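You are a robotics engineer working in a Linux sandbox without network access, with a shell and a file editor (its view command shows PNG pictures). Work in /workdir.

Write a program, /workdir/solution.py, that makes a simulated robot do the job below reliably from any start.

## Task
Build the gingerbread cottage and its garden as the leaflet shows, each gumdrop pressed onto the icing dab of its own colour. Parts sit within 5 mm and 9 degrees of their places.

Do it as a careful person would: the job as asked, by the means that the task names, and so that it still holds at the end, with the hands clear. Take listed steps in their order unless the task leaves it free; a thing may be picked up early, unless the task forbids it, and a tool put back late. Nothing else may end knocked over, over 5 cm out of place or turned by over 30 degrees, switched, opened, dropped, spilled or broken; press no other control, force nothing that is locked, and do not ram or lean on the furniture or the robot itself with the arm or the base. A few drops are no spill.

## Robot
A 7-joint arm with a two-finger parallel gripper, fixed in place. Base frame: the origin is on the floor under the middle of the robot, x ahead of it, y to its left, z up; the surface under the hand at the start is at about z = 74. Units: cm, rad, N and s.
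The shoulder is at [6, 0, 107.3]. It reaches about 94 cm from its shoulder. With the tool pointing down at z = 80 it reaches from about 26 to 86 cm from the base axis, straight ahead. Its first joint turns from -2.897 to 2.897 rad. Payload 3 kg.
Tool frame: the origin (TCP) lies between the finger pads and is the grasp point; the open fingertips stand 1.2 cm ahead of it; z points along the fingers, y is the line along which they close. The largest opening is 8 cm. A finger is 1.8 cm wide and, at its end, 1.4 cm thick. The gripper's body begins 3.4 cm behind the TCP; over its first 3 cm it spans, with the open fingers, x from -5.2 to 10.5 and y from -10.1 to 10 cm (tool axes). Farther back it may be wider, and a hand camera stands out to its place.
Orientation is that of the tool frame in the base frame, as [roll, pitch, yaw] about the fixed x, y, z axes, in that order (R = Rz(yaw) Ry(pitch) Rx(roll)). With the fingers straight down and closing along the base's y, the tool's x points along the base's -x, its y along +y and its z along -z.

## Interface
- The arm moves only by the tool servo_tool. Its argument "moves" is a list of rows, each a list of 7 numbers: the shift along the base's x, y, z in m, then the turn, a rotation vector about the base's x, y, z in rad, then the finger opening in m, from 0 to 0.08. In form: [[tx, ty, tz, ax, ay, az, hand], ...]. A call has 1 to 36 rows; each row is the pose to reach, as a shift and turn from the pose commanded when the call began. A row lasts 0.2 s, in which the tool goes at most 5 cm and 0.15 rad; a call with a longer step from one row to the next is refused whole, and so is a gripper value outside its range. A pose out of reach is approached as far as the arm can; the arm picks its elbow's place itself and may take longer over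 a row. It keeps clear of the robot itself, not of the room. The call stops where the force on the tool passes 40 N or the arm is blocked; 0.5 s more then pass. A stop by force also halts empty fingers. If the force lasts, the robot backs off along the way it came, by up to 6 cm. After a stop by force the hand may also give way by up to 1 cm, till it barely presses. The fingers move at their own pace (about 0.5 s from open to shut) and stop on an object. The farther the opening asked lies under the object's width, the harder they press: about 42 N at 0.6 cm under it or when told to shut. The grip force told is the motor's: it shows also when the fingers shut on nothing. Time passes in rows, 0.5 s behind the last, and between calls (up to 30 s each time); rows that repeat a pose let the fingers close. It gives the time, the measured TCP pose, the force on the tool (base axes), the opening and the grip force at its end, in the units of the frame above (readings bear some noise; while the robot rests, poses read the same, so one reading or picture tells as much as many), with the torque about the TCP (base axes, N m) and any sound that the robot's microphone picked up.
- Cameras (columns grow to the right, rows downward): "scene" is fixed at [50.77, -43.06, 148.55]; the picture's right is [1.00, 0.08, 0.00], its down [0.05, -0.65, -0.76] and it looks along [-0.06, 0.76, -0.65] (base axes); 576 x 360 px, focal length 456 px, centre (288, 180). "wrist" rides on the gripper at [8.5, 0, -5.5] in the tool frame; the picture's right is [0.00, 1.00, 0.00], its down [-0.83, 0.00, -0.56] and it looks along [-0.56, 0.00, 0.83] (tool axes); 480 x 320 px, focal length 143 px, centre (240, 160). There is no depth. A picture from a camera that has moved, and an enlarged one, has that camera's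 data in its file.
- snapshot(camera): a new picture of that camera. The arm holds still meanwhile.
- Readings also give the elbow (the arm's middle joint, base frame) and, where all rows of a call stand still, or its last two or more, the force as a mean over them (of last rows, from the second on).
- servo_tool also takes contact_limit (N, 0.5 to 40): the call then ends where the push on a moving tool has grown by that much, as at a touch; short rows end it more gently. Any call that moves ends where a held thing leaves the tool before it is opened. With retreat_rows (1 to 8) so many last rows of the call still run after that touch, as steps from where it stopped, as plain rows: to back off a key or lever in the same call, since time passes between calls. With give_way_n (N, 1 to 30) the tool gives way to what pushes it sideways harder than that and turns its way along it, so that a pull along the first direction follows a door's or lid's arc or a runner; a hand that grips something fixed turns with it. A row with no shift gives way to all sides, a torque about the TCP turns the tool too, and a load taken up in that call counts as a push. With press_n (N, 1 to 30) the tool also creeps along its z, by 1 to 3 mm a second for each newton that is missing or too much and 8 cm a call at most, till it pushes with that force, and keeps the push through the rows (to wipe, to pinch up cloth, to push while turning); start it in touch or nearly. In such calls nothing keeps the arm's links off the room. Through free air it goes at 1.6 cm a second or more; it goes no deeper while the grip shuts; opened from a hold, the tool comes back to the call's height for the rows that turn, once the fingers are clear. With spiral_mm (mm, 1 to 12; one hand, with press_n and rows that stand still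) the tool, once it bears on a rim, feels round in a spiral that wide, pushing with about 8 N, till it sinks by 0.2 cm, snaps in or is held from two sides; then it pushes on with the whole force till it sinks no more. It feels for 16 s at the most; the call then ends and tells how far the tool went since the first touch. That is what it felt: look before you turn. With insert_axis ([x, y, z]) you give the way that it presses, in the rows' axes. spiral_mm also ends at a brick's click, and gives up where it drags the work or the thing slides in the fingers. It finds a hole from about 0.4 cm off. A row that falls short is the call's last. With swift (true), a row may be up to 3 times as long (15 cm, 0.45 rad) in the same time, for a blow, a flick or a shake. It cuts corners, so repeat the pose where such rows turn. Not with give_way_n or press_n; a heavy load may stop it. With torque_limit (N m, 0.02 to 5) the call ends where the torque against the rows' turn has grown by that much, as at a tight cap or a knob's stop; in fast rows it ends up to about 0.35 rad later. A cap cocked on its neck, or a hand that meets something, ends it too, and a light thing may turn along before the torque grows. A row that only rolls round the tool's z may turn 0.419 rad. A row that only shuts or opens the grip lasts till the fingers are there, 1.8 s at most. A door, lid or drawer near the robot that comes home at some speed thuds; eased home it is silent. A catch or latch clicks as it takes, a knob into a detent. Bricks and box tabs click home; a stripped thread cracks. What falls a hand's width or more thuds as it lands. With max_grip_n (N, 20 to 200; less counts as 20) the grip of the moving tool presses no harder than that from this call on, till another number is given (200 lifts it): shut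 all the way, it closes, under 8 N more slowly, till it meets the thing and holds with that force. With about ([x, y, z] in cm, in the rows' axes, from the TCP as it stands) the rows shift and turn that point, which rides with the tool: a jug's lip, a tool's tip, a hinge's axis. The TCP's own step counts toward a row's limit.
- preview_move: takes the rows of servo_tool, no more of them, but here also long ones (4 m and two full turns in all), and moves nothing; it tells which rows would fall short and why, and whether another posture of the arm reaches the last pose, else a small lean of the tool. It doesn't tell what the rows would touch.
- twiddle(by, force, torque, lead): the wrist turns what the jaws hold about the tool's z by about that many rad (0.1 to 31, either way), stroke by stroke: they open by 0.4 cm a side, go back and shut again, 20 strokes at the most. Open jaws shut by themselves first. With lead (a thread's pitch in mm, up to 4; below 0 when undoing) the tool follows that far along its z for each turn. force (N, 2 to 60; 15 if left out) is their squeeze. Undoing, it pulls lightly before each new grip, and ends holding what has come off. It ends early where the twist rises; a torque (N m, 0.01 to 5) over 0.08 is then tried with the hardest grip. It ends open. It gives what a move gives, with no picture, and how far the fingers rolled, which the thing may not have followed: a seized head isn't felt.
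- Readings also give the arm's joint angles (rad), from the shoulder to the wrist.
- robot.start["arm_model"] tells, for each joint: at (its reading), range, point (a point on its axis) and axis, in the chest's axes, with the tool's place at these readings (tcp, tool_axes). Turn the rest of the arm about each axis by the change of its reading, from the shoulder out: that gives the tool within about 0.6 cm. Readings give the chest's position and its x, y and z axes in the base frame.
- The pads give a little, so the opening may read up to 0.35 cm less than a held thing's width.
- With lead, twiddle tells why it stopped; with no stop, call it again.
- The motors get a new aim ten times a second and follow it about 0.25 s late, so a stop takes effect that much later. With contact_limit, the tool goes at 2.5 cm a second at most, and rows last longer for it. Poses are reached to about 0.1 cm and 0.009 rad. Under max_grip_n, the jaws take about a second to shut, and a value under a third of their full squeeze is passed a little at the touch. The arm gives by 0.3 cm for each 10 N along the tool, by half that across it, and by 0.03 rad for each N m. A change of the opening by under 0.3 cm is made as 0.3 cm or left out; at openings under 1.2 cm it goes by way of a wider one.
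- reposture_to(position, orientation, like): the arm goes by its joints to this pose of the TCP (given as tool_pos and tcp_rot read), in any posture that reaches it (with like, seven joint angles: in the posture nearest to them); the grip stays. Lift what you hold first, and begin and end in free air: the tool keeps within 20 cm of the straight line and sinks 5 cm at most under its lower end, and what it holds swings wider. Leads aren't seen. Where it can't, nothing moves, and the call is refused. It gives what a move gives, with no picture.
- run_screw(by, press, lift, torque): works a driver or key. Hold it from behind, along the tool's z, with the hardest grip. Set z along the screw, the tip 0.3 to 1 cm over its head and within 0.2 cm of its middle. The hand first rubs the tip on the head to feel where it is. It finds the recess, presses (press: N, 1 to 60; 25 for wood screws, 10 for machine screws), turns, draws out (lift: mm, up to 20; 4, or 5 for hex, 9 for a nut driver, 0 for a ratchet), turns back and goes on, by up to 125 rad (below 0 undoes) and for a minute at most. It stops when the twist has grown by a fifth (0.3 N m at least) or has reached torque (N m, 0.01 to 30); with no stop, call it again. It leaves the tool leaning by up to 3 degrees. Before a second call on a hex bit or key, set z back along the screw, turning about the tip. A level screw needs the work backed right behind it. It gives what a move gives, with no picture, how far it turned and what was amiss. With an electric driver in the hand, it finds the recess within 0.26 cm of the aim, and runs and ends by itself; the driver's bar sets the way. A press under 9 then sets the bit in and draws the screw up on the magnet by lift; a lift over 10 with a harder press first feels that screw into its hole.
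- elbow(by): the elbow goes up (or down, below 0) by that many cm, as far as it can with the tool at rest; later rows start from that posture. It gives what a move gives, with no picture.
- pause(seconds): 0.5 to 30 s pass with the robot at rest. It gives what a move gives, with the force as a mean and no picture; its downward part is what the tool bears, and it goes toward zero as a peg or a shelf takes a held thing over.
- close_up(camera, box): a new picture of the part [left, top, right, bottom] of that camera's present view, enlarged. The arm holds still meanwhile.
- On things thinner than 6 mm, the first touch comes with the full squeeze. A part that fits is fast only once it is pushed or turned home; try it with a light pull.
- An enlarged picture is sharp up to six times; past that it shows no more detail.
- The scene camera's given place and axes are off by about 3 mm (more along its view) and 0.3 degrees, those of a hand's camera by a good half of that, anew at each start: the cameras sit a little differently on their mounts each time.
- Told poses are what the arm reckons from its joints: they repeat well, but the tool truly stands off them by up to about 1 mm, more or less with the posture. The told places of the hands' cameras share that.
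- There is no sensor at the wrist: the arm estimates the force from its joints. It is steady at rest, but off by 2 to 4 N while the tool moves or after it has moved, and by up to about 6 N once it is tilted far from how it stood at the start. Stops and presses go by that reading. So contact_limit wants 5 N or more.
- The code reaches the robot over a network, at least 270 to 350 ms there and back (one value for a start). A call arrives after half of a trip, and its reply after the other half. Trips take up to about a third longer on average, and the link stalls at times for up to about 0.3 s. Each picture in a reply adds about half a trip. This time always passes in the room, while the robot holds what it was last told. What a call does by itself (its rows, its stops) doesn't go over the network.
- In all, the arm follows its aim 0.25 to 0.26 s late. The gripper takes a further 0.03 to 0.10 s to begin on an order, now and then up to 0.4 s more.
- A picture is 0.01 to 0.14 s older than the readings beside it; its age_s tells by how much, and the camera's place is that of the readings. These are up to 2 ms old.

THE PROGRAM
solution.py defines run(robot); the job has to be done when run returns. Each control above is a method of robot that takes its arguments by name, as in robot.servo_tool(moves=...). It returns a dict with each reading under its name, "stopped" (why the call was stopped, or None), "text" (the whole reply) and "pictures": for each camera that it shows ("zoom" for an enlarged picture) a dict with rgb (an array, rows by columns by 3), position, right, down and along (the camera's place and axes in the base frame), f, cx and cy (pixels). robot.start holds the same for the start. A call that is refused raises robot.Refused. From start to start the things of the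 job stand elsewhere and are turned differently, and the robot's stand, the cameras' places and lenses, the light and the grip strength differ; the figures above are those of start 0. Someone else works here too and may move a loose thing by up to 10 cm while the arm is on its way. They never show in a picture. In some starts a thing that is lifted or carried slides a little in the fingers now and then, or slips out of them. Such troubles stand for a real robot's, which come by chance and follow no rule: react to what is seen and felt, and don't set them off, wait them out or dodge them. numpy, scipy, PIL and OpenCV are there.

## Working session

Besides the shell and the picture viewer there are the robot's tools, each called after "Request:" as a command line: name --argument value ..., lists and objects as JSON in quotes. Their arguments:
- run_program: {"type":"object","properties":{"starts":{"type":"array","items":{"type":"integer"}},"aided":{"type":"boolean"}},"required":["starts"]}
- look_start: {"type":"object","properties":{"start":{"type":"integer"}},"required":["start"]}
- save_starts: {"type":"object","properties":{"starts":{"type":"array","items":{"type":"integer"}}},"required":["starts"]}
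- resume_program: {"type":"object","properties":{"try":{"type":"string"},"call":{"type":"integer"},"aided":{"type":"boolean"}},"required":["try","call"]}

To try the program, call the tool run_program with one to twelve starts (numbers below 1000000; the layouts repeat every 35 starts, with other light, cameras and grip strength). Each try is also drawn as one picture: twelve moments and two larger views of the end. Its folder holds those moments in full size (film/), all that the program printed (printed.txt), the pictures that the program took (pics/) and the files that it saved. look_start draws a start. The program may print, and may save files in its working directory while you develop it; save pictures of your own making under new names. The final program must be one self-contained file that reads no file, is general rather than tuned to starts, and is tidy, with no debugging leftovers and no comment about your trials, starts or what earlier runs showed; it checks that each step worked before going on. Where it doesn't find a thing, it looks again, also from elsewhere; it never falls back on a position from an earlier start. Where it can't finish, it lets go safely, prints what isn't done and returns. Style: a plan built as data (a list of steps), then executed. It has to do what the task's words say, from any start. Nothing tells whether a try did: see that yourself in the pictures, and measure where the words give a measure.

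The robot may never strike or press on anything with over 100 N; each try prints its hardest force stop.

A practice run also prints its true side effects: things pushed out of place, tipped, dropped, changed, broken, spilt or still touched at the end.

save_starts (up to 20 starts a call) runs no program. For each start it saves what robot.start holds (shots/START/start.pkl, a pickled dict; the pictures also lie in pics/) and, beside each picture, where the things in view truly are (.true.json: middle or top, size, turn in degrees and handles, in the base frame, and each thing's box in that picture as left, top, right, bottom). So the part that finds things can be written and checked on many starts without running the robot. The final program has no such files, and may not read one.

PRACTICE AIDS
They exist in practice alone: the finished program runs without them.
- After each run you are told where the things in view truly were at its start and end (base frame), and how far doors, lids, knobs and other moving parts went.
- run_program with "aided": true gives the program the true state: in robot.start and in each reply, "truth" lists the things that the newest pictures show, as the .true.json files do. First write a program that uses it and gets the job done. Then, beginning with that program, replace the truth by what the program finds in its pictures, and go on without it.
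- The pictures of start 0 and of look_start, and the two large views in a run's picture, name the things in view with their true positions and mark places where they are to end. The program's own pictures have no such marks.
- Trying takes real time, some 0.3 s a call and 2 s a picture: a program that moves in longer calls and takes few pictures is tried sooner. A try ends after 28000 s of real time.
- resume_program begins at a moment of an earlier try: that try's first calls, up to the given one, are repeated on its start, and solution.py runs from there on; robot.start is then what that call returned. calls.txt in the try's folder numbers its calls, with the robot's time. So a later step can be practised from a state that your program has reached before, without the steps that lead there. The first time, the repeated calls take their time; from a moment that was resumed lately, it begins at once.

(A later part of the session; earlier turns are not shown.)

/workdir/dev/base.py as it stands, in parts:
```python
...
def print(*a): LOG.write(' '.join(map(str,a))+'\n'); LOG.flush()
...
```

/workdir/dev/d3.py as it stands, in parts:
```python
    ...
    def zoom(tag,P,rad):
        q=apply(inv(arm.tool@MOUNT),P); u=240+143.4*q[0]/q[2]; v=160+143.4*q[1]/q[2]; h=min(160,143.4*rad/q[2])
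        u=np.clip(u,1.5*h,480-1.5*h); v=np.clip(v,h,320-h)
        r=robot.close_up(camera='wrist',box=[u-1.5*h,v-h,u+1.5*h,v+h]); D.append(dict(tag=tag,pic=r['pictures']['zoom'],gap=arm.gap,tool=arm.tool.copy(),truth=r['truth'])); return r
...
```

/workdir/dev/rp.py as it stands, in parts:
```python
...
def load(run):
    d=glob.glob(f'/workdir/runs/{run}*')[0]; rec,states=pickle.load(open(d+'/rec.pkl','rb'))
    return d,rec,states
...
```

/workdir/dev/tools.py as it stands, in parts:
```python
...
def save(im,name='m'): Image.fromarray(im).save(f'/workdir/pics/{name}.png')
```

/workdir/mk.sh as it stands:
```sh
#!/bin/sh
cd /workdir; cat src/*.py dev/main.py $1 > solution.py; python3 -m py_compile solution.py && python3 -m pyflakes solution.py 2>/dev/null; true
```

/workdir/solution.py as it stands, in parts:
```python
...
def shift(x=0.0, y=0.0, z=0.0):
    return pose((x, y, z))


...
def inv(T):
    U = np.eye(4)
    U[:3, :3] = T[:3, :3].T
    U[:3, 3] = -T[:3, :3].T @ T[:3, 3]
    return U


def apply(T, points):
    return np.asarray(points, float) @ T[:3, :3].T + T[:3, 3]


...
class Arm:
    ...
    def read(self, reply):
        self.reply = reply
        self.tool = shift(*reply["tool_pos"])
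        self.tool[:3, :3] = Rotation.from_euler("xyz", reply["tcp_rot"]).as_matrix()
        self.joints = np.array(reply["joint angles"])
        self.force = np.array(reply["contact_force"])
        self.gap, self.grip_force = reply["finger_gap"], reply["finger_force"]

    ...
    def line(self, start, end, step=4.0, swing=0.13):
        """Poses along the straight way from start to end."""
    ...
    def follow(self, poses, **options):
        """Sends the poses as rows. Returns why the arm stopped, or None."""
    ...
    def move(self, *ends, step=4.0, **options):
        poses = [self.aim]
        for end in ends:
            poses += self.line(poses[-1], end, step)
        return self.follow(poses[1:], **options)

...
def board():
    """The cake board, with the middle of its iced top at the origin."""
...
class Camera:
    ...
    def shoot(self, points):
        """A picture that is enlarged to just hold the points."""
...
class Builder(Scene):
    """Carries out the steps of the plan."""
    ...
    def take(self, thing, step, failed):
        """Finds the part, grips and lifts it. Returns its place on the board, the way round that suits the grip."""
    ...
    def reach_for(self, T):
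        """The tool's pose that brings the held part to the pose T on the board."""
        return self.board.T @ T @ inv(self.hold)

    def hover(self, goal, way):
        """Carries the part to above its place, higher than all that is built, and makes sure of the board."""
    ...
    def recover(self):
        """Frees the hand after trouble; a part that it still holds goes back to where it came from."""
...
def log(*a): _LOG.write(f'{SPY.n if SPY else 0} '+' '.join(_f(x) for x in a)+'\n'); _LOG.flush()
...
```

View /workdir/pics/m.png

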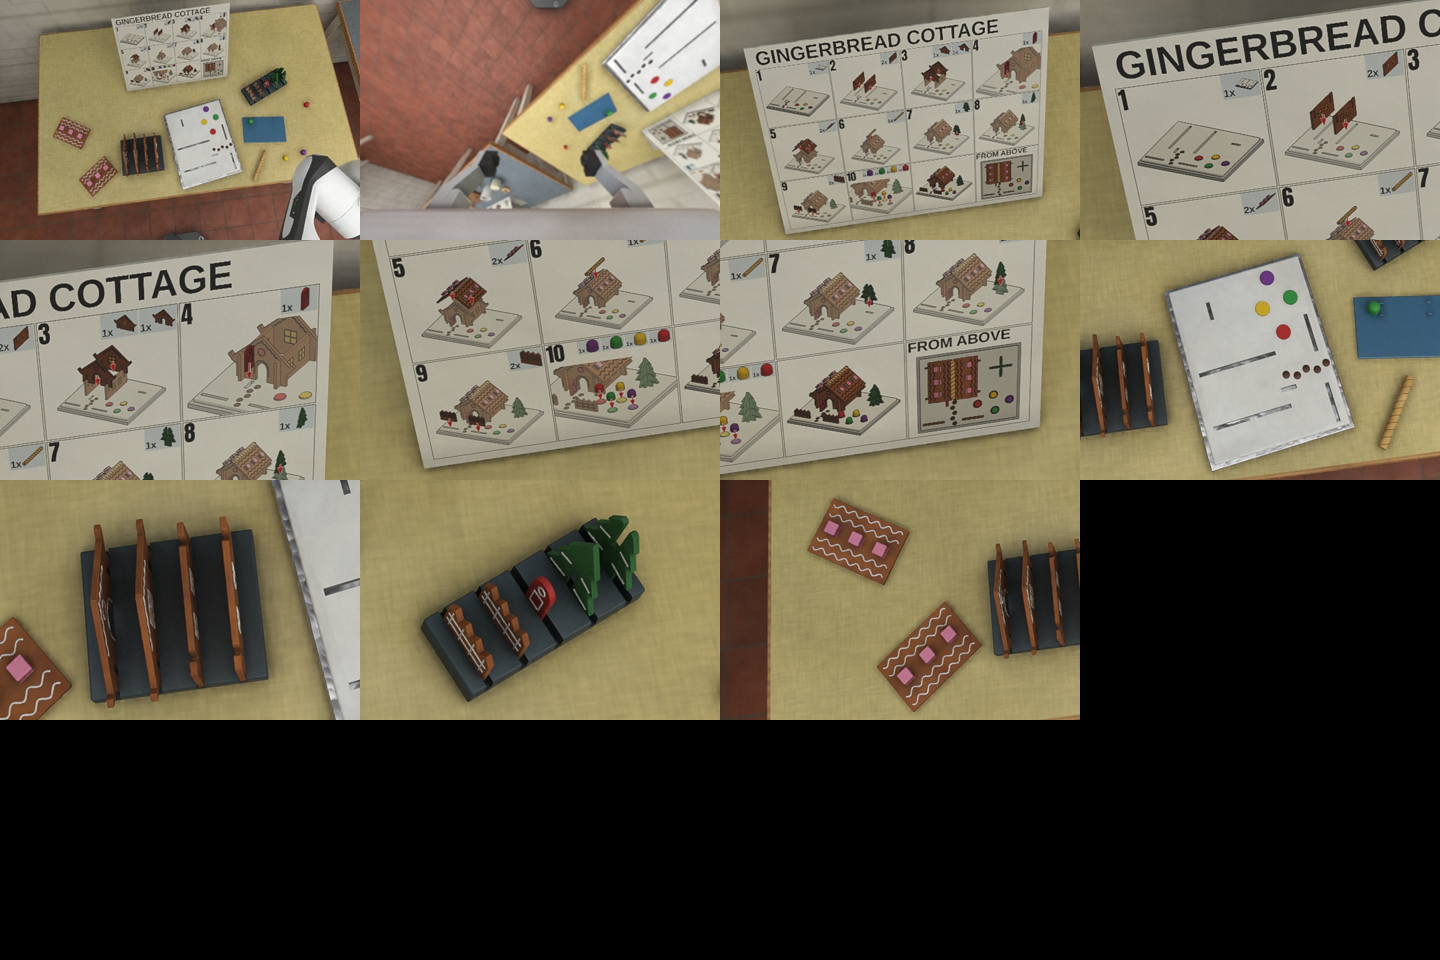

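```bash
cd /workdir/dev; cat > x_drift.py <<'E'

def _trial(self,step):
    arm=self.arm
    thing = next(thing for thing in self.things if thing.name == step.part and not thing.placed)
    goal=self.take(thing,step,[]); way=step.way(thing.shape,goal); self.hover(goal,way)
    up=shift(z=1.5)
    def err(P):
        T=inv(self.board.T@up@goal)@arm.tool@self.hold; Q=inv(goal)@P
        return (apply(T,way.corner)-apply(Q,way.corner))[1]
    for variant in ('plain','plain','slow','slow','down8','same','down8','same'):
        arm.move(self.reach_for(shift(z=3)@way.entry),step=1.5)
        if variant=='down8': arm.read(arm.robot.elbow(by=-6)); arm.aim=arm.tool.copy(); arm.trust=0
        tool=self.reach_for(up@way.entry); arm.move(shift(z=.6)@tool,step=1.5); arm.move(tool,step=.3)
        self.camera.shoot(thing.cloud); E=[err(way.entry)]; J=[arm.joints]
        for P in way.descent:
            T=self.reach_for(up@P)
            if variant=='slow': arm.follow(arm.line(arm.aim,T,.1,.02)+[T],contact_limit=9)
            else: arm.move(T,T,step=.4,contact_limit=9)
            E.append(err(P)); J.append(arm.joints)
        log('RES',variant,np.array(E),np.round(J[0],2),np.round(J[-1],2))
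    self.recover()
Builder.do=_trial
E
python3 mkres.py 050_start140 120 1; cat x_drift.py >> ../solution.py
```

```text
['119 246.5 s servo_tool', '120 246.8 s close_up', '121 250.6 s servo_tool', '122 250.9 s close_up']
```

Request:
resume_program --try "050_start140" --call 120 --aided true

```text
start 140: the program ran to its end; ended at 407 s after 98 calls; force stops 0; side effects: none; picture: runs/061_start140/film.png
truly, at the start (base frame, cm): iced cake board middle [46.5, 36.5, 75.1], turned -43.0 degrees; gingerbread side wall middle [35.7, 60.8, 78.2], turned 54.0 degrees; doorway gable middle [29.6, 65.3, 79.7], turned 54.0 degrees; gingerbread roof panel middle [21.5, 50.0, 75.0], turned -109.0 degrees; gingerbread fence middle [71.6, 34.4, 76.9], turned 36.0 degrees; gingerbread side wall middle [38.8, 58.6, 78.2], turned 54.0 degrees; window gable middle [32.7, 63.0, 79.7], turned 54.0 degrees; gingerbread roof panel middle [17.3, 73.9, 75.0], turned -48.0 degrees; gingerbread fence middle [73.8, 31.5, 76.9], turned 36.0 degrees; forked tree half middle [80.2, 22.8, 78.8], turned 36.0 degrees; pointed tree half middle [78.0, 25.7, 79.1], turned 36.0 degrees; red gingerbread door middle [75.9, 28.6, 77.3], turned 36.0 degrees; wafer roll middle [54.0, 9.5, 74.7], turned -9.0 degrees; red gumdrop middle [66.5, 38.8, 75.0], turned -114.0 degrees; yellow gumdrop middle [38.3, 21.2, 75.0], turned -45.0 degrees; green gumdrop middle [61.2, 20.7, 75.5], turned 50.0 degrees
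truly, at the end (base frame, cm): iced cake board middle [46.5, 36.5, 75.1], turned -43.0 degrees; gingerbread side wall middle [48.7, 39.2, 78.4], turned -133.0 degrees; doorway gable middle [42.3, 38.6, 80.9], turned 137.0 degrees; gingerbread roof panel middle [21.5, 50.0, 75.0], turned -109.0 degrees; gingerbread fence middle [71.6, 34.4, 76.9], turned 36.0 degrees; gingerbread side wall middle [42.5, 45.0, 78.4], turned -133.0 degrees; window gable middle [48.9, 45.6, 80.9], turned -43.0 degrees; gingerbread roof panel middle [17.3, 73.9, 75.0], turned -48.0 degrees; gingerbread fence middle [73.8, 31.5, 76.9], turned 36.0 degrees; forked tree half middle [80.2, 22.8, 78.8], turned 36.0 degrees; pointed tree half middle [78.0, 25.7, 79.1], turned 36.0 degrees; red gingerbread door middle [75.9, 28.7, 77.4], turned 36.0 degrees; wafer roll middle [54.0, 9.5, 74.7], turned -9.0 degrees; red gumdrop middle [66.5, 38.8, 75.0], turned -114.0 degrees; yellow gumdrop middle [38.3, 21.2, 75.0], turned -45.0 degrees; green gumdrop middle [61.2, 20.7, 75.5], turned 50.0 degrees
```

```bash
cd /workdir/dev; grep -E "RES|EXC|untw" -A0 ../runs/061*/log.txt
```

```text
24 RES plain [0.034 -0.064 -0.045 -0.003 -0.001 0.019] [0.9 0.3 -0.0 2.62 0.21 -0.15 -3.27] [0.98 0.32 -0.12 2.46 0.13 0.24 -3.21]
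33 RES plain [-0.019 -0.02 0.024 0.034 0.007 -0.042] [0.88 0.3 0.0 2.61 0.16 -0.14 -3.24] [0.96 0.32 -0.1 2.46 0.11 0.24 -3.19]
42 RES slow [-0.003 -0.001 -0.013 -0.004 0.047 0.028] [0.9 0.3 -0.02 2.62 0.13 -0.14 -3.21] [0.99 0.32 -0.12 2.46 0.11 0.24 -3.19]
51 RES slow [-0.01 -0.003 -0.007 0.026 -0.009 -0.012] [0.89 0.3 -0.01 2.62 0.15 -0.15 -3.23] [0.99 0.32 -0.12 2.46 0.13 0.24 -3.21]
61 RES down8 [0.021 -0.092 0.0 -0.085 -0.025 -0.076] [-0.2 0.5 0.86 2.43 -1.63 0.27 -1.86] [-0.24 0.61 0.97 2.37 -1.11 0.53 -2.34]
70 RES same [-0.001 0.025 -0.022 -0.017 -0.005 -0.035] [-0.17 0.49 0.83 2.43 -1.58 0.25 -1.89] [-0.22 0.59 0.95 2.38 -1.09 0.5 -2.35]
80 RES down8 [-0.003 0.034 -0.023 -0.089 -0.031 0.022] [-0.52 0.81 1.18 2.44 -1.74 0.59 -1.94] [-0.44 0.88 1.19 2.34 -1.36 0.78 -2.23]
89 RES same [-0.001 -0.052 -0.062 -0.034 -0.06 -0.029] [-0.5 0.8 1.17 2.44 -1.74 0.57 -1.93] [-0.43 0.86 1.18 2.34 -1.35 0.77 -2.24]
```

```bash
cd /workdir/dev; python3 - <<'E'
s=open('x_drift.py').read()
s=s.replace("('plain','plain','slow','slow','down8','same','down8','same')","('crawl','crawl','down8','slow','crawl','plain','slow','crawl','plain','slow','crawl','down8','slow','crawl','slow','crawl')")
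s=s.replace("            else: arm.move(T,T","            elif variant=='crawl': arm.follow(arm.line(arm.aim,T,.04,.007)+[T],contact_limit=9)\n            else: arm.move(T,T")
open('x_drift.py','w').write(s)
E
python3 mkres.py 050_start140 120 1; cat x_drift.py >> ../solution.py
```

```text
['119 246.5 s servo_tool', '120 246.8 s close_up', '121 250.6 s servo_tool', '122 250.9 s close_up']
```

Request:
resume_program --try "050_start140" --call 120 --aided true

```text
start 140: the program ran to its end; ended at 587 s after 170 calls; force stops 0; side effects: none; picture: runs/062_start140/film.png
truly, at the start (base frame, cm): iced cake board middle [46.5, 36.5, 75.1], turned -43.0 degrees; gingerbread side wall middle [35.7, 60.8, 78.2], turned 54.0 degrees; doorway gable middle [29.6, 65.3, 79.7], turned 54.0 degrees; gingerbread roof panel middle [21.5, 50.0, 75.0], turned -109.0 degrees; gingerbread fence middle [71.6, 34.4, 76.9], turned 36.0 degrees; gingerbread side wall middle [38.8, 58.6, 78.2], turned 54.0 degrees; window gable middle [32.7, 63.0, 79.7], turned 54.0 degrees; gingerbread roof panel middle [17.3, 73.9, 75.0], turned -48.0 degrees; gingerbread fence middle [73.8, 31.5, 76.9], turned 36.0 degrees; forked tree half middle [80.2, 22.8, 78.8], turned 36.0 degrees; pointed tree half middle [78.0, 25.7, 79.1], turned 36.0 degrees; red gingerbread door middle [75.9, 28.6, 77.3], turned 36.0 degrees; wafer roll middle [54.0, 9.5, 74.7], turned -9.0 degrees; red gumdrop middle [66.5, 38.8, 75.0], turned -114.0 degrees; yellow gumdrop middle [38.3, 21.2, 75.0], turned -45.0 degrees; green gumdrop middle [61.2, 20.7, 75.5], turned 50.0 degrees
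truly, at the end (base frame, cm): iced cake board middle [46.5, 36.5, 75.1], turned -43.0 degrees; gingerbread side wall middle [48.7, 39.2, 78.4], turned -133.0 degrees; doorway gable middle [42.3, 38.6, 80.9], turned 137.0 degrees; gingerbread roof panel middle [21.5, 50.0, 75.0], turned -109.0 degrees; gingerbread fence middle [71.6, 34.4, 76.9], turned 36.0 degrees; gingerbread side wall middle [42.5, 45.0, 78.4], turned -133.0 degrees; window gable middle [48.9, 45.6, 80.9], turned -43.0 degrees; gingerbread roof panel middle [17.3, 73.9, 75.0], turned -48.0 degrees; gingerbread fence middle [73.8, 31.5, 76.9], turned 36.0 degrees; forked tree half middle [80.2, 22.8, 78.8], turned 36.0 degrees; pointed tree half middle [78.0, 25.7, 79.1], turned 36.0 degrees; red gingerbread door middle [75.8, 28.6, 77.4], turned 36.0 degrees; wafer roll middle [54.0, 9.5, 74.7], turned -9.0 degrees; red gumdrop middle [66.5, 38.8, 75.0], turned -114.0 degrees; yellow gumdrop middle [38.3, 21.2, 75.0], turned -45.0 degrees; green gumdrop middle [61.2, 20.7, 75.5], turned 50.0 degrees
```

```bash
cd /workdir/dev; grep -E "RES|EXC|untw" -A0 ../runs/062*/log.txt
```

```text
24 RES crawl [-0.059 -0.011 0.041 0.041 0.025 -0.024] [0.87 0.3 0.03 2.61 0.24 -0.15 -3.3] [1.01 0.32 -0.14 2.46 0.16 0.24 -3.23]
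33 RES crawl [-0.013 -0.01 0.058 0.058 0.046 0.082] [0.89 0.3 0.0 2.62 0.2 -0.15 -3.27] [0.98 0.32 -0.11 2.47 0.12 0.23 -3.2]
43 RES down8 [-0.004 -0.042 -0.038 0.031 -0.065 0.0] [-0.23 0.52 0.88 2.43 -1.61 0.28 -1.89] [-0.26 0.62 0.99 2.37 -1.12 0.54 -2.34]
52 RES slow [0.026 -0.044 0.002 -0.045 -0.033 -0.044] [-0.2 0.5 0.85 2.43 -1.59 0.26 -1.89] [-0.24 0.6 0.96 2.38 -1.12 0.51 -2.33]
61 RES crawl [-0.03 -0.01 0.048 0.037 0.045 0.045] [-0.19 0.5 0.84 2.43 -1.61 0.26 -1.87] [-0.24 0.6 0.96 2.38 -1.11 0.51 -2.34]
70 RES plain [0.033 0.009 -0.022 0.045 0.019 -0.026] [-0.17 0.49 0.82 2.43 -1.61 0.25 -1.87] [-0.22 0.59 0.95 2.38 -1.08 0.5 -2.36]
79 RES slow [-0.001 0.09 0.082 0.007 -0.062 -0.027] [-0.13 0.47 0.78 2.43 -1.59 0.22 -1.88] [-0.2 0.58 0.93 2.38 -1.06 0.5 -2.38]
88 RES crawl [0.052 0.01 0.018 -0.09 -0.055 -0.05] [-0.11 0.46 0.76 2.43 -1.58 0.21 -1.88] [-0.19 0.56 0.92 2.38 -1.05 0.48 -2.38]
97 RES plain [-0.018 -0.043 0.073 0.013 0.007 -0.059] [-0.08 0.45 0.74 2.43 -1.58 0.2 -1.87] [-0.17 0.55 0.9 2.38 -1.02 0.47 -2.4]
106 RES slow [0.065 -0.06 -0.058 -0.037 -0.023 -0.036] [-0.05 0.44 0.7 2.43 -1.54 0.18 -1.9] [-0.15 0.54 0.88 2.39 -1.02 0.45 -2.39]
115 RES crawl [-0.038 -0.032 0.04 0.029 0.07 0.036] [-0.02 0.43 0.67 2.43 -1.57 0.16 -1.87] [-0.14 0.53 0.87 2.39 -1.0 0.45 -2.41]
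125 RES down8 [-0.053 0.013 -0.017 0.042 -0.002 0.012] [-0.48 0.74 1.13 2.44 -1.72 0.52 -1.91] [-0.41 0.81 1.15 2.35 -1.31 0.71 -2.25]
134 RES slow [-0.002 0.046 0.012 0.006 0.051 0.012] [-0.46 0.73 1.12 2.44 -1.71 0.51 -1.91] [-0.4 0.8 1.14 2.35 -1.3 0.71 -2.26]
143 RES crawl [0.017 -0.034 0.067 0.012 0.06 -0.015] [-0.45 0.72 1.12 2.44 -1.7 0.5 -1.93] [-0.4 0.79 1.14 2.35 -1.3 0.7 -2.26]
152 RES slow [0.047 -0.023 0.002 0.004 -0.114 -0.003] [-0.45 0.71 1.11 2.44 -1.71 0.48 -1.91] [-0.39 0.78 1.13 2.35 -1.29 0.69 -2.26]
161 RES crawl [-0.044 0.005 -0.026 -0.027 0.016 -0.038] [-0.44 0.71 1.1 2.44 -1.7 0.48 -1.92] [-0.39 0.78 1.12 2.35 -1.29 0.68 -2.26]
```

```bash
cd /workdir/dev; cat x_bend.py x_bend2.py | head -70; for d in ../runs/0[34]*; do grep -l "bend" $d/solution.py 2>/dev/null >/dev/null; done; for x in bend bend2 push air; do k=$(sed -n '3,4p' x_$x.py | tail -1 | cut -c1-100); echo $x $(grep -lF "$k" ../runs/*/solution.py | cut -d/ -f3 | tr '\n' ' '); done
```

```text
import sys
from rp import *
d,rec,st=load('031_start106')
n,sq,D=int(sys.argv[1]),float(sys.argv[2]),sys.argv[3]
open('/workdir/solution.py','w').write(f'''
import numpy as np
ROWS={rec[242][1]['moves']}
U=np.array([.707,-.707,0]);V=np.array([.707,.707,0])
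def run(robot):
    a=robot.servo_tool(moves=ROWS[:{n}]); p0=np.array(a['tool_pos'])
    last=None
    for k in range(30):
        a=robot.servo_tool(moves=[[*map(float,({D})*.0003),0,0,0,{sq}/100]]*3); e=np.array(a['tool_pos'])-p0; f=np.array(a['contact_force'])
        s=f"{{e@U:.2f}} {{e@V:.2f}}"
        if s!=last: print(k,s,f"r{{a['tcp_rot'][0]}} F {{f@U:.1f}} {{f@V:.1f}} {{f[2]:.1f}} g {{a['finger_gap']}} {{a['finger_force']}}",end=' | ')
        last=s
        if 'crash' in a['text']: print('CRASH',k,s); break
''')

def _run(robot):
    b=Builder(robot); b.survey(); arm=b.arm
    for k,z in ((8,8.1),(10,3.2),(11,4.1),(4,4.6),(0,6.45),(1,7.15)):
        step=PLAN[k]; GRIPS[step.part]=by_faces([0],[z])
        thing=next(t for t in b.things if t.name==step.part and not t.placed)
        try:
            goal=b.take(thing,step,[]); way=step.way(thing.shape,goal); b.hover(goal,way); b.seat(goal,way)
        except Trouble as t:
            print(step.part,t); b.recover(); continue
        D=(b.board.T@goal)[:3,1]; p0=arm.tool[:3,3].copy(); f0=arm.force.copy(); last=None; arm.heard=''; o=f'{step.part} {z}: '
        for n in range(28):
            T=shift(*D*.035)@arm.aim; arm.follow([T,T])
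            s=f'{(arm.tool[:3,3]-p0)@D:.2f}'
            if s!=last or 'crash' in arm.heard: o+=f'{s} F{(arm.force-f0)@D:.1f} g{arm.gap} {arm.reply["finger_force"]} | '
            last=s
            if 'crash' in arm.heard: o+='CRASH'; break
        else:
            arm.move(shift(*-D*.035*28)@arm.aim,step=.2)
        print(o)
        b.let_go(); thing.placed=True; thing.carrier,thing.local=b.board,goal
bend
bend2 036_start106
push 043_start115 043_start121 043_start122
air 053_start159
```

```bash
cd /workdir; for r in 031 032 033 034 035 036 043 053; do for d in runs/${r}_*; do echo "== $d"; cut -c1-700 $d/printed.txt | head -8; grep RES $d/log.txt 2>/dev/null | cut -c1-400| head -8; done; done; cat dev/x_air.py
```

```text
== runs/031_start105
== runs/031_start106
Stopped because the forked tree isn't where it should be. Not done: forked tree, pointed tree, fence, fence, red gumdrop, yellow gumdrop, green gumdrop, purple gumdrop.
== runs/031_start107
== runs/031_start108
== runs/031_start109
== runs/031_start110
== runs/032_start106
[0.03 0.   0.02] [-3.14, 0.518, -0.763] [-2.9, 0.2, -2.0] [-0.01, 0.21, 0.0] 0.61 5.3 False [([54.8, 32.9, 79.7], 136.0, 13)]
[0.05 0.02 0.01] [-3.14, 0.466, -0.763] [-2.2, -1.1, -1.9] [-0.14, 0.2, -0.08] 0.61 4.2 False [([54.7, 33.0, 79.7], 136.0, 11)]
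[0.07 0.06 0.07] [-3.138, 0.411, -0.763] [-2.3, -0.8, -1.4] [-0.04, 0.14, -0.09] 0.61 4.2 False [([54.6, 33.1, 79.7], 136.0, 7)]
[0.07 0.06 0.08] [3.138, 0.372, -0.768] [-3.1, -1.5, -1.4] [-0.13, 0.01, -0.04] 0.61 4.1 False [([54.5, 33.2, 79.6], 136.0, 5)]
[0.05 0.01 0.08] [-3.138, 0.337, -0.766] [-1.7, -0.5, -2.3] [0.05, 0.06, -0.13] 0.61 4.9 False [([54.3, 33.4, 79.6], 136.0, 3)]
[0.04 0.04 0.07] [-3.142, 0.3, -0.768] [-1.8, 0.0, -1.4] [-0.14, 0.2, 0.13] 0.61 4.3 False [([54.3, 33.5, 79.6], 136.0, 0)]
[ 0.06  0.01 -0.02] [-3.142, 0.3, -0.768] [-1.4, 0.4, -1.3] [-0.02, 0.17, 0.12] 0.61 4.2 False [([54.3, 33.4, 79.3], 136.0, 0)]
[0.08 0.01 0.02] [-3.14, 0.3, -0.768] [-0.9, 0.9, -1.2] [-0.01, 0.21, 0.17] 0.61 4.4 False [([54.3, 33.4, 79.2], 136.0, 0)]
== runs/033_start106
clock: 511.8
tool_pos: [54.24, 33.47, 82.37]
tcp_rot: [-3.138, 0.3, -0.766]
contact_force: [-2.3, -0.8, -0.2]
ft_torque: [0.0, -0.08, 0.08]
finger_gap: 0.61
finger_force: 4.5
joint angles: [0.698, 0.539, -0.152, 1.991, 0.548, 0.764, -2.238]
== runs/034_start106

amp 3 [0.707 0.707 0.   ]
-0.02 -0.02 F -1.1 -2.0 -0.6 g 0.61 3.7 | -0.03 0.10 F -1.3 -3.6 -0.6 g 0.61 4.5 | -0.03 0.10 F -1.3 -3.5 -0.8 g 0.61 4.7 | -0.04 -0.02 F -1.1 -2.5 -1.4 g 0.61 4.6 | 
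amp 3 [ 0.707 -0.707  0.   ]
-0.04 -0.02 F -1.4 -2.5 -1.3 g 0.61 3.9 | 0.11 -0.04 F -1.9 -2.3 -1.3 g 0.61 4.3 | 0.11 -0.04 F -1.8 -2.6 -1.6 g 0.61 4.4 | -0.04 -0.04 F -1.9 -2.3 -1.1 g 0.61 4.2 | 
amp 7 [0.707 0.707 0.   ]
-0.02 -0.04 F -1.9 -2.8 -1.1 g 0.61 4.9 | -0.04 0.08 F -1.6 -3.3 -1.0 g 0.61 4.4 | -0.03 0.17 F -1.0 -1.6 -1.7 g 0.72 21.9 | CRASH
== runs/035_start106
0 -0.01 -0.01 r3.138 F -1.3 -1.9 -1.0 g 0.61 4.6 | 2 -0.04 -0.15 r3.14 F -0.7 -0.8 -0.9 g 0.61 4.1 | 7 -0.02 -0.26 r3.141 F -0.8 -1.5 -0.8 g 0.81 22.3 | CRASH 7 -0.02 -0.26
== runs/036_start106
forked tree 8.1: 0.00 F0.4 g0.58 4.2 | 0.10 F-0.3 g0.58 4.0 | 0.16 F-0.2 g0.58 4.5 | 0.23 F-0.5 g0.61 4.1 | 0.28 F-0.6 g0.61 4.9 | 0.33 F-0.9 g0.61 5.0 | 0.40 F-1.3 g0.61 4.7 | 0.46 F-0.1 g0.78 21.5 | CRASH
fence 3.2: 0.00 F-0.0 g0.61 4.6 | 0.02 F-1.5 g0.61 4.4 | 0.12 F-1.7 g0.61 4.9 | 0.14 F-1.7 g0.61 4.2 | 0.28 F0.8 g0.75 22.1 | CRASH
fence the fence has slipped out of the fingers
door 4.6: 0.00 F-0.1 g0.58 4.8 | -0.01 F-0.1 g0.58 4.4 | 0.10 F-1.3 g0.61 4.5 | 0.11 F-1.3 g0.61 5.0 | 0.12 F-1.1 g0.61 4.6 | 0.29 F1.5 g0.64 21.2 | CRASH
wall 6.45: 0.04 F-0.6 g0.61 4.7 | 0.06 F-0.9 g0.61 4.8 | 0.08 F-0.7 g0.61 4.9 | 0.13 F-1.4 g0.61 4.4 | 0.14 F-1.4 g0.61 5.2 | 0.15 F-1.3 g0.61 5.0 | 0.19 F-1.9 g0.61 4.7 | 0.26 F-2.7 g0.64 6.8 | 0.34 F-2.8 g0.64 7.2 | 0.35 F-2.5 g0.64 7.1 | 0.40 F-3.3 g0.67 7.2 | 0.45 F-3.5 g0.67 7.8 | 0.51 F-4.0 g0.67 7.8 | 0.52 F-3.7 g0.7 7.9 | 0.58 F-3.9 g0.7 9.1 | 0.59 F-3.5 g0.7 8.7 | 0.62 F-5.3 g0.7 9.4 | 
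wall 7.15: 0.01 F0.0 g0.58 4.0 | 0.13 F-0.4 g0.58 3.8 | 0.14 F-0.2 g0.58 3.6 | 0.25 F-0.6 g0.58 4.2 | 0.40 F-0.2 g0.61 4.1 | 0.49 F-0.6 g0.58 5.1 | 0.50 F-0.5 g0.58 4.6 | 0.56 F-0.3 g0.61 5.5 | 0.57 F-0.7 g0.61 5.3 | 0.58 F-1.1 g0.61 5.4 | 0.59 F-3.0 g0.61 4.9 | 0.60 F-4.4 g0.61 5.6 | 
== runs/043_start115
forked tree: 0.08:0.12 F0.2 | 0.16:0.12 F0.3 | 0.24:0.24 F0.7 | 0.32:0.24 F0.7 | 0.40:0.37 F0.8 | 0.48:0.47 F0.7 | 0.56:0.53 F0.7 |  end [-0.09  0.09 -0.51] the forked tree isn't where it should be
fence: 0.08:-0.01 F0.1 | 0.16:0.05 F-1.5 | 0.24:0.05 F-1.5 | 0.32:0.11 F-3.4 | 0.40:0.22 F-3.2 | 0.48:0.28 F-3.8 | 0.56:0.27 F-3.8 |  end [ 0.13  0.09 -0.05]  ok [ 0.16 -0.04 -0.03]
door: 0.08:0.03 F-0.7 | 0.16:0.13 F-1.7 | 0.24:0.23 F-1.1 | 0.32:0.23 F-0.8 | 0.40:0.36 F-1.0 | 0.48:0.46 F-0.3 | 0.56:0.59 F-0.0 |  end [ 0.18 -0.06 -0.22] the door isn't where it should be
wall: 0.08:0.08 F-0.6 | 0.16:0.17 F-1.8 | 0.24:0.29 F-1.3 | 0.32:0.31 F-2.0 | 0.40:0.39 F-2.9 | 0.48:0.53 F-2.4 | 0.56:0.59 F-3.4 |  end [ 0.05 -0.05 -0.17] the wall doesn't sit in its place
== runs/043_start121
forked tree: 0.08:0.09 F1.2 | 0.16:0.17 F2.6 | 0.24:0.20 F2.3 | 0.32:0.29 F2.0 | 0.40:0.41 F2.1 | 0.48:0.50 F1.3 | 0.56:0.56 F1.1 |  end [-0.05  0.11 -0.26] the forked tree isn't where it should be
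fence: 0.08:0.11 F-1.2 | 0.16:0.17 F-1.6 | 0.24:0.29 F-0.8 | 0.32:0.32 F-1.4 | 0.40:0.43 F-2.7 | 0.48:0.42 F-2.6 | 0.56:0.54 F-2.1 |  end [ 0.07  0.06 -0.04] the fence doesn't sit in its place
door: 0.08:0.08 F0.0 | 0.16:0.20 F-2.0 | 0.24:0.28 F-1.5 | 0.32:0.36 F0.8 | 0.40:0.36 F1.1 | 0.48:0.50 F0.4 | 0.56:0.54 F-0.3 |  end [ 0.27 -0.04 -0.16] the door isn't where it should be
wall: 0.08:0.12 F0.4 | 0.16:0.17 F-1.8 | 0.24:0.33 F-1.1 | 0.32:0.32 F-0.6 | 0.40:0.36 F-4.2 | 0.48:0.49 F0.2 | 0.56:0.55 F-1.9 |  end [-0.09  0.05 -0.17] the wall doesn't sit in its place
== runs/043_start122
forked tree: 0.08:0.07 F-0.6 | 0.16:0.17 F-0.6 | 0.24:0.17 F-0.4 | 0.32:0.29 F-1.2 | 0.40:0.41 F-0.4 | 0.48:0.41 F-0.2 | 0.56:0.53 F-0.7 |  end [-0.16 -0.12 -0.36] the forked tree isn't where it should be
fence: 0.08:0.08 F-0.0 | 0.16:0.14 F0.4 | 0.24:0.19 F-0.9 | 0.32:0.27 F-0.9 | 0.40:0.30 F-1.0 | 0.48:0.42 F-1.9 | 0.56:0.50 F-2.1 |  end [-0.03  0.16 -0.03] the fence doesn't sit in its place
door: 0.08:0.08 F0.8 | 0.16:0.07 F0.7 | 0.24:0.21 F-0.0 | 0.32:0.29 F-0.3 | 0.40:0.40 F-0.3 | 0.48:0.40 F-0.2 | 0.56:0.50 F0.1 |  end [-0.08 -0.01 -0.23] the door isn't where it should be
wall: 0.08:-0.00 F-0.0 | 0.16:0.17 F0.2 | 0.24:0.21 F0.8 | 0.32:0.26 F0.5 | 0.40:0.34 F0.3 | 0.48:0.47 F1.1 | 0.56:0.47 F0.9 |  end [-0.07  0.04 -0.14] the wall doesn't sit in its place
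== runs/053_start159
(1.5, 1.0) dz0: 0.72:.81*1.5 .81*1.5 | 0.7:.62*1.5 .77*1.6 | 0.68:.62 .64*1.6 | 0.65:.62*1.5 .64*1.7 | 0.48:.40*1.4 .40 | 0.44:.40 .40 | 0.4:.40 .40 | 0.35:.40 .40*1.5 | 0.31:.40 .40 | 
(1.5, 1.0) dz0.05: 0.72:.79*1.6 .68 | 0.7:.68*1.5 .77*1.5 | 0.68:.57*1.4 .59 | 0.65:.57*1.5 .59 | 0.48:.40 .40 | 0.44:.40 .40 | 0.4:.40 .40 | 0.35:.40 .40 | 0.31:.40 .40 | 
(1.5, 1.1) dz0: 0.8:.79*1.5 .81*1.6 | 0.7:.62*1.4 .62*1.5 | 0.5:.40 .40 | 0.4:.40 .40 | 
(1.5, 1.1) dz0.05: 0.8:.79 .84*1.6 | 0.7:.77*1.5 .59*1.4 | 0.5:.40 .40 | 0.4:.40 .40 | 
(1.5,) dz0: 0.9:.99 .99 | 0.72:.79 .79 | 0.7:.59 .59 | 0.68:.59 .59 | 0.64:.59 .59 | 0.6:.59 .59 | 0.5:.40*1.4 .40 | 
(1.5,) dz0.05: 0.9:.99 .99 | 0.72:.79 .79 | 0.7:.59 .59 | 0.68:.59 .59 | 0.64:.59 .59 | 0.6:.59 .59 | 0.5:.40 .40 | 
(1.5, 0.8) dz0: 0.5:.40*1.6 .42*1.6 | 0.44:.42*1.6 .40*1.5 | 0.4:.42 .48 | 0.35:.29*1.5 .40*1.5 | 0.31:.40*1.4 .24 | 0.28:.18 .20*1.5 | 0.2:.18 .22 | 
(1.5, 0.8) dz0.05: 0.5:.57*1.6 .42*1.5 | 0.44:.42*1.6 .42*1.6 | 0.4:.42*1.5 .37 | 0.35:.40*1.7 .42*1.5 | 0.31:.29*1.5 .24 | 0.28:.22*1.7 .22*1.5 | 0.2:.18*1.5 .22*1.6 | 

def _run(robot):
    def go(*ops,dz=0.):
        t0=go.t; r=robot.servo_tool(moves=[[0,0,dz*(k+1)/100,0,0,0,o/100] for k,o in enumerate(ops)]); go.t=r['clock']
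        return f"{r['finger_gap']:.2f}"[1:]+('' if go.t-t0<1.15+.2*len(ops) else f'*{go.t-t0:.1f}')
    go.t=0
    for pre,asks in (((1.5,1.0),(.72,.7,.68,.65,.48,.44,.4,.35,.31)),((1.5,1.1),(.8,.7,.5,.4)),((1.5,),(.9,.72,.7,.68,.64,.6,.5)),((1.5,.8),(.5,.44,.4,.35,.31,.28,.2)),((1.5,.6),(.3,.28,.2,.1,0.))):
        for dz in (0,.05):
            o=f'{pre} dz{dz}: '
            for a in asks:
                o+=f'{a}:'
                for rep in range(2):
                    go(0.); [go(p) for p in pre]; o+=go(a,dz=dz*(-1)**rep)+' '
                o+='| '
            print(o)
```

```bash
cd /workdir/dev; cat > x_replay.py <<'E'
import sys
from rp import *
run,n,ks=sys.argv[1],int(sys.argv[2]),sys.argv[3]
d,rec,st=load(run)
kw=rec[n][1]
print(np.round(np.array(kw['moves'])*[100,100,100,1,1,1,100],3))
open('/workdir/solution.py','w').write(f'''
import numpy as np
from scipy.spatial.transform import Rotation as R
ROWS=np.array({kw['moves']})
OPT={ {a:b for a,b in kw.items() if a!='moves'} }
def run(robot):
    base=np.array([0.]*7); k0=0
    for k in {ks}:
        rows=ROWS[k0:k].copy(); rows[:,:3]-=base[:3]; rows[:,3:6]=(R.from_rotvec(rows[:,3:6])*R.from_rotvec(base[3:6]).inv()).as_rotvec()
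        a=robot.servo_tool(moves=rows.tolist(),**OPT); base=ROWS[k-1]; k0=k
        print(k,a['tool_pos'],a['tcp_rot'],a['contact_force'],a['ft_torque'],a['finger_gap'],a['finger_force'],'crash' in a['text'],a['stopped'])
        z=robot.close_up(camera='scene',box=[200,110,400,235])
        print([(t['name'],t['centre'],t['yaw'],t.get('tilt')) for t in z.get('truth',[]) if 'door' in t['name'] or 'board' in t['name']])
        if 'crash' in a['text'] or a['stopped']: break
''')
E
python3 x_replay.py 050_start140 149 "[3,6,9,11,14]"
```

```text
[[-0.023  0.017 -0.267 -0.001  0.002 -0.001  0.46 ]
 [-0.045  0.034 -0.533 -0.001  0.003 -0.003  0.46 ]
 [-0.068  0.051 -0.8   -0.002  0.005 -0.004  0.46 ]
 [-0.068  0.051 -0.8   -0.002  0.005 -0.004  0.46 ]
 [-0.238 -0.132 -0.8   -0.002  0.005 -0.004  0.46 ]
 [-0.409 -0.315 -0.8   -0.002  0.005 -0.004  0.46 ]
 [-0.409 -0.315 -0.8   -0.002  0.005 -0.004  0.46 ]
 [-0.151 -0.039 -0.814 -0.058  0.057 -0.005  0.46 ]
 [-0.151 -0.039 -0.814 -0.058  0.057 -0.005  0.46 ]
 [ 0.107  0.238 -0.91  -0.115  0.11  -0.005  0.46 ]
 [ 0.107  0.238 -0.91  -0.115  0.11  -0.005  0.46 ]
 [ 0.276  0.42  -0.975 -0.147  0.14  -0.005  0.46 ]
 [ 0.446  0.602 -1.04  -0.18   0.17  -0.005  0.46 ]
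 [ 0.446  0.602 -1.04  -0.18   0.17  -0.005  0.46 ]]
```

Request:
resume_program --try "050_start140" --call 148 --aided true

```text
start 140: the program ran to its end; ended at 310 s after 8 calls; force stops 0; side effects: gb door is still touched; picture: runs/063_start140/film.png
truly, at the start (base frame, cm): iced cake board middle [46.5, 36.5, 75.1], turned -43.0 degrees; gingerbread side wall middle [35.7, 60.8, 78.2], turned 54.0 degrees; doorway gable middle [29.6, 65.3, 79.7], turned 54.0 degrees; gingerbread roof panel middle [21.5, 50.0, 75.0], turned -109.0 degrees; gingerbread fence middle [71.6, 34.4, 76.9], turned 36.0 degrees; gingerbread side wall middle [38.8, 58.6, 78.2], turned 54.0 degrees; window gable middle [32.7, 63.0, 79.7], turned 54.0 degrees; gingerbread roof panel middle [17.3, 73.9, 75.0], turned -48.0 degrees; gingerbread fence middle [73.8, 31.5, 76.9], turned 36.0 degrees; forked tree half middle [80.2, 22.8, 78.8], turned 36.0 degrees; pointed tree half middle [78.0, 25.7, 79.1], turned 36.0 degrees; red gingerbread door middle [75.9, 28.6, 77.3], turned 36.0 degrees; wafer roll middle [54.0, 9.5, 74.7], turned -9.0 degrees; red gumdrop middle [66.5, 38.8, 75.0], turned -114.0 degrees; yellow gumdrop middle [38.3, 21.2, 75.0], turned -45.0 degrees; green gumdrop middle [61.2, 20.7, 75.5], turned 50.0 degrees
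truly, at the end (base frame, cm): iced cake board middle [46.5, 36.5, 75.1], turned -43.0 degrees; gingerbread side wall middle [48.7, 39.2, 78.4], turned -133.0 degrees; doorway gable middle [42.3, 38.6, 80.9], turned 137.0 degrees; gingerbread roof panel middle [21.5, 50.0, 75.0], turned -109.0 degrees; gingerbread fence middle [71.6, 34.4, 76.9], turned 36.0 degrees; gingerbread side wall middle [42.5, 45.0, 78.4], turned -133.0 degrees; window gable middle [48.9, 45.6, 80.9], turned -43.0 degrees; gingerbread roof panel middle [17.3, 73.9, 75.0], turned -48.0 degrees; gingerbread fence middle [73.8, 31.5, 76.9], turned 36.0 degrees; forked tree half middle [80.2, 22.8, 78.8], turned 36.0 degrees; pointed tree half middle [78.0, 25.7, 79.1], turned 36.0 degrees; wafer roll middle [54.0, 9.5, 74.7], turned -9.0 degrees; red gumdrop middle [66.5, 38.8, 75.0], turned -114.0 degrees; yellow gumdrop middle [38.3, 21.2, 75.0], turned -45.0 degrees; green gumdrop middle [61.2, 20.7, 75.5], turned 50.0 degrees; purple gumdrop middle [83.3, 15.1, 75.0], turned 153.0 degrees
3 [38.62, 37.13, 81.15] [3.137, -0.367, 0.817] [-0.3, 0.1, 0.7] [-0.05, -0.04, -0.04] 0.59 7.3 False None
[('iced cake board', [46.5, 36.5, 75.1], -43.0, 0), ('doorway gable', [42.3, 38.6, 80.9], 137.0, 0), ('red gingerbread door', [39.5, 38.1, 78.4], -133.0, 13)]
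6 [38.39, 36.71, 81.16] [3.138, -0.368, 0.817] [0.1, 1.7, 0.3] [-0.04, -0.07, -0.06] 0.59 7.1 False None
[('iced cake board', [46.5, 36.5, 75.1], -43.0, 0), ('doorway gable', [42.3, 38.6, 80.9], 137.0, 0), ('red gingerbread door', [39.3, 37.7, 78.4], -133.0, 13)]
9 [38.61, 36.97, 81.11] [3.138, -0.288, 0.817] [1.1, 0.2, 0.0] [-0.04, 0.08, -0.02] 0.59 7.0 False None
[('iced cake board', [46.5, 36.5, 75.1], -43.0, 0), ('doorway gable', [42.3, 38.6, 80.9], 137.0, 0), ('red gingerbread door', [39.5, 37.9, 78.3], -133.0, 11)]
11 [38.81, 37.2, 81.19] [3.137, -0.236, 0.815] [0.3, 0.6, 0.1] [-0.06, 0.06, -0.01] 0.59 7.4 False stopped in row 2: the force on the tool changed by as much as was asked; the commanded pose now lies on the row's line, as far along as the tool got
[('iced cake board', [46.5, 36.5, 75.1], -43.0, 0), ('doorway gable', [42.3, 38.6, 80.9], 137.0, 0), ('red gingerbread door', [39.6, 38.0, 78.4], -133.0, 8)]
```

```bash
cd /workdir; cat runs/063*/printed.txt | cut -c1-300; python3 - <<'E'
import glob
from PIL import Image
fs=sorted(glob.glob('/workdir/runs/063*/pics/*zoom.png'))[-6:]
W=Image.new('RGB',(1728,720))
for k,f in enumerate(fs): W.paste(Image.open(f).convert('RGB').resize((576,360)),(k%3*576,k//3*360))
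W.save('/workdir/pics/m.png')
E
```

```text
3 [38.62, 37.13, 81.15] [3.137, -0.367, 0.817] [-0.3, 0.1, 0.7] [-0.05, -0.04, -0.04] 0.59 7.3 False None
[('iced cake board', [46.5, 36.5, 75.1], -43.0, 0), ('doorway gable', [42.3, 38.6, 80.9], 137.0, 0), ('red gingerbread door', [39.5, 38.1, 78.4], -133.0, 13)]
6 [38.39, 36.71, 81.16] [3.138, -0.368, 0.817] [0.1, 1.7, 0.3] [-0.04, -0.07, -0.06] 0.59 7.1 False None
[('iced cake board', [46.5, 36.5, 75.1], -43.0, 0), ('doorway gable', [42.3, 38.6, 80.9], 137.0, 0), ('red gingerbread door', [39.3, 37.7, 78.4], -133.0, 13)]
9 [38.61, 36.97, 81.11] [3.138, -0.288, 0.817] [1.1, 0.2, 0.0] [-0.04, 0.08, -0.02] 0.59 7.0 False None
[('iced cake board', [46.5, 36.5, 75.1], -43.0, 0), ('doorway gable', [42.3, 38.6, 80.9], 137.0, 0), ('red gingerbread door', [39.5, 37.9, 78.3], -133.0, 11)]
11 [38.81, 37.2, 81.19] [3.137, -0.236, 0.815] [0.3, 0.6, 0.1] [-0.06, 0.06, -0.01] 0.59 7.4 False stopped in row 2: the force on the tool changed by as much as was asked; the commanded pose now lies on the row's line, as far along as the tool got
[('iced cake board', [46.5, 36.5, 75.1], -43.0, 0), ('doorway gable', [42.3, 38.6, 80.9], 137.0, 0), ('red gingerbread door', [39.6, 38.0, 78.4], -133.0, 8)]
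```

```bash
cd /workdir/dev; python3 x_replay.py 050_start140 149 "[14]" >/dev/null
```

```text
(no output)
```

Request:
resume_program --try "050_start140" --call 148 --aided true

```text
start 140: the program ran to its end; ended at 307 s after 2 calls; force stops 0; side effects: gb door broken; bit~0/0 is still touched; bit~0/7 is still touched; picture: runs/064_start140/film.png
truly, at the start (base frame, cm): iced cake board middle [46.5, 36.5, 75.1], turned -43.0 degrees; gingerbread side wall middle [35.7, 60.8, 78.2], turned 54.0 degrees; doorway gable middle [29.6, 65.3, 79.7], turned 54.0 degrees; gingerbread roof panel middle [21.5, 50.0, 75.0], turned -109.0 degrees; gingerbread fence middle [71.6, 34.4, 76.9], turned 36.0 degrees; gingerbread side wall middle [38.8, 58.6, 78.2], turned 54.0 degrees; window gable middle [32.7, 63.0, 79.7], turned 54.0 degrees; gingerbread roof panel middle [17.3, 73.9, 75.0], turned -48.0 degrees; gingerbread fence middle [73.8, 31.5, 76.9], turned 36.0 degrees; forked tree half middle [80.2, 22.8, 78.8], turned 36.0 degrees; pointed tree half middle [78.0, 25.7, 79.1], turned 36.0 degrees; red gingerbread door middle [75.9, 28.6, 77.3], turned 36.0 degrees; wafer roll middle [54.0, 9.5, 74.7], turned -9.0 degrees; red gumdrop middle [66.5, 38.8, 75.0], turned -114.0 degrees; yellow gumdrop middle [38.3, 21.2, 75.0], turned -45.0 degrees; green gumdrop middle [61.2, 20.7, 75.5], turned 50.0 degrees
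truly, at the end (base frame, cm): iced cake board middle [46.5, 36.5, 75.1], turned -43.0 degrees; gingerbread side wall middle [48.7, 39.2, 78.4], turned -133.0 degrees; doorway gable middle [42.3, 38.6, 80.9], turned 137.0 degrees; gingerbread roof panel middle [21.5, 50.0, 75.0], turned -109.0 degrees; gingerbread fence middle [71.6, 34.4, 76.9], turned 36.0 degrees; gingerbread side wall middle [42.5, 45.0, 78.4], turned -133.0 degrees; window gable middle [48.9, 45.6, 80.9], turned -43.0 degrees; gingerbread roof panel middle [17.3, 73.9, 75.0], turned -48.0 degrees; gingerbread fence middle [73.8, 31.5, 76.9], turned 36.0 degrees; forked tree half middle [80.2, 22.8, 78.8], turned 36.0 degrees; pointed tree half middle [78.0, 25.7, 79.1], turned 36.0 degrees; wafer roll middle [54.0, 9.5, 74.7], turned -9.0 degrees; red gumdrop middle [66.5, 38.8, 75.0], turned -114.0 degrees; green gumdrop middle [61.2, 20.7, 75.5], turned 50.0 degrees; purple gumdrop middle [83.3, 15.1, 75.0], turned 153.0 degrees; wide slotted block middle [34.3, 61.9, 75.0], turned -36.0 degrees
14 [39.18, 37.66, 80.85] [3.141, -0.122, 0.813] [-1.5, 1.1, 0.7] [-0.18, -0.15, 0.01] 0.59 21.7 True None
[('iced cake board', [46.5, 36.5, 75.1], -43.0, 0), ('doorway gable', [42.3, 38.6, 80.9], 137.0, 0), ('red gingerbread door', [-346.5, -2376.4, -5997.5], -133.0, 14)]
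```

```bash
cd /workdir/dev; cat > x_replay2.py <<'E'
import sys
from rp import *
run,n,sub,upto=sys.argv[1],int(sys.argv[2]),int(sys.argv[3]),int(sys.argv[4])
side=np.array(eval(sys.argv[5])) if len(sys.argv)>5 else np.zeros(3)
d,rec,st=load(run)
kw=rec[n][1]; R=np.array(kw['moves'])[:upto]; R[:,:3]+=side/100
R0=np.r_[[np.r_[np.zeros(6),R[0,6]]],R]; rows=[]
for a,b in zip(R0[:-1],R0[1:]):
    k=sub if len(rows)>3 and np.abs(a-b).max()>1e-6 else 1
    rows+=[a+(b-a)*(i+1)/k for i in range(k)]
print(len(rows))
open('/workdir/solution.py','w').write(f'''
def run(robot):
    a=robot.servo_tool(moves={np.array(rows).tolist()},contact_limit=9)
    print(a['clock'],a['tool_pos'],a['tcp_rot'],a['contact_force'],a['finger_gap'],a['finger_force'],'crash' in a['text'],a['stopped'])
    z=robot.close_up(camera='scene',box=[200,110,400,235])
    print([(t['centre'],t['yaw'],t.get('tilt')) for t in z.get('truth',[]) if 'door' in t['name'].split()])
''')
E
python3 x_replay2.py 050_start140 149 4 14
```

```text
32
```

Request:
resume_program --try "050_start140" --call 148 --aided true

```text
start 140: the program ran to its end; ended at 309 s after 2 calls; force stops 0; side effects: gb door is still touched; picture: runs/065_start140/film.png
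truly, at the start (base frame, cm): iced cake board middle [46.5, 36.5, 75.1], turned -43.0 degrees; gingerbread side wall middle [35.7, 60.8, 78.2], turned 54.0 degrees; doorway gable middle [29.6, 65.3, 79.7], turned 54.0 degrees; gingerbread roof panel middle [21.5, 50.0, 75.0], turned -109.0 degrees; gingerbread fence middle [71.6, 34.4, 76.9], turned 36.0 degrees; gingerbread side wall middle [38.8, 58.6, 78.2], turned 54.0 degrees; window gable middle [32.7, 63.0, 79.7], turned 54.0 degrees; gingerbread roof panel middle [17.3, 73.9, 75.0], turned -48.0 degrees; gingerbread fence middle [73.8, 31.5, 76.9], turned 36.0 degrees; forked tree half middle [80.2, 22.8, 78.8], turned 36.0 degrees; pointed tree half middle [78.0, 25.7, 79.1], turned 36.0 degrees; red gingerbread door middle [75.9, 28.6, 77.3], turned 36.0 degrees; wafer roll middle [54.0, 9.5, 74.7], turned -9.0 degrees; red gumdrop middle [66.5, 38.8, 75.0], turned -114.0 degrees; yellow gumdrop middle [38.3, 21.2, 75.0], turned -45.0 degrees; green gumdrop middle [61.2, 20.7, 75.5], turned 50.0 degrees
truly, at the end (base frame, cm): iced cake board middle [46.5, 36.5, 75.1], turned -43.0 degrees; gingerbread side wall middle [48.7, 39.2, 78.4], turned -133.0 degrees; doorway gable middle [42.3, 38.6, 80.9], turned 137.0 degrees; gingerbread roof panel middle [21.5, 50.0, 75.0], turned -109.0 degrees; gingerbread fence middle [71.6, 34.4, 76.9], turned 36.0 degrees; gingerbread side wall middle [42.5, 45.0, 78.4], turned -133.0 degrees; window gable middle [48.9, 45.6, 80.9], turned -43.0 degrees; gingerbread roof panel middle [17.3, 73.9, 75.0], turned -48.0 degrees; gingerbread fence middle [73.8, 31.5, 76.9], turned 36.0 degrees; forked tree half middle [80.2, 22.8, 78.8], turned 36.0 degrees; pointed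 tree half middle [78.0, 25.7, 79.1], turned 36.0 degrees; wafer roll middle [54.0, 9.5, 74.7], turned -9.0 degrees; red gumdrop middle [66.5, 38.8, 75.0], turned -114.0 degrees; yellow gumdrop middle [38.3, 21.2, 75.0], turned -45.0 degrees; green gumdrop middle [61.2, 20.7, 75.5], turned 50.0 degrees; purple gumdrop middle [83.3, 15.1, 75.0], turned 153.0 degrees
308.6 [38.8, 37.32, 81.1] [3.138, -0.201, 0.819] [0.5, 1.9, 0.3] 0.59 7.3 False stopped in row 26: the force on the tool changed by as much as was asked; the commanded pose now lies on the row's line, as far along as the tool got
[([39.5, 38.0, 78.2], -133.0, 8)]
```

```bash
cd /workdir/dev; python3 x_replay2.py 050_start140 149 1 7
```

```text
7
```

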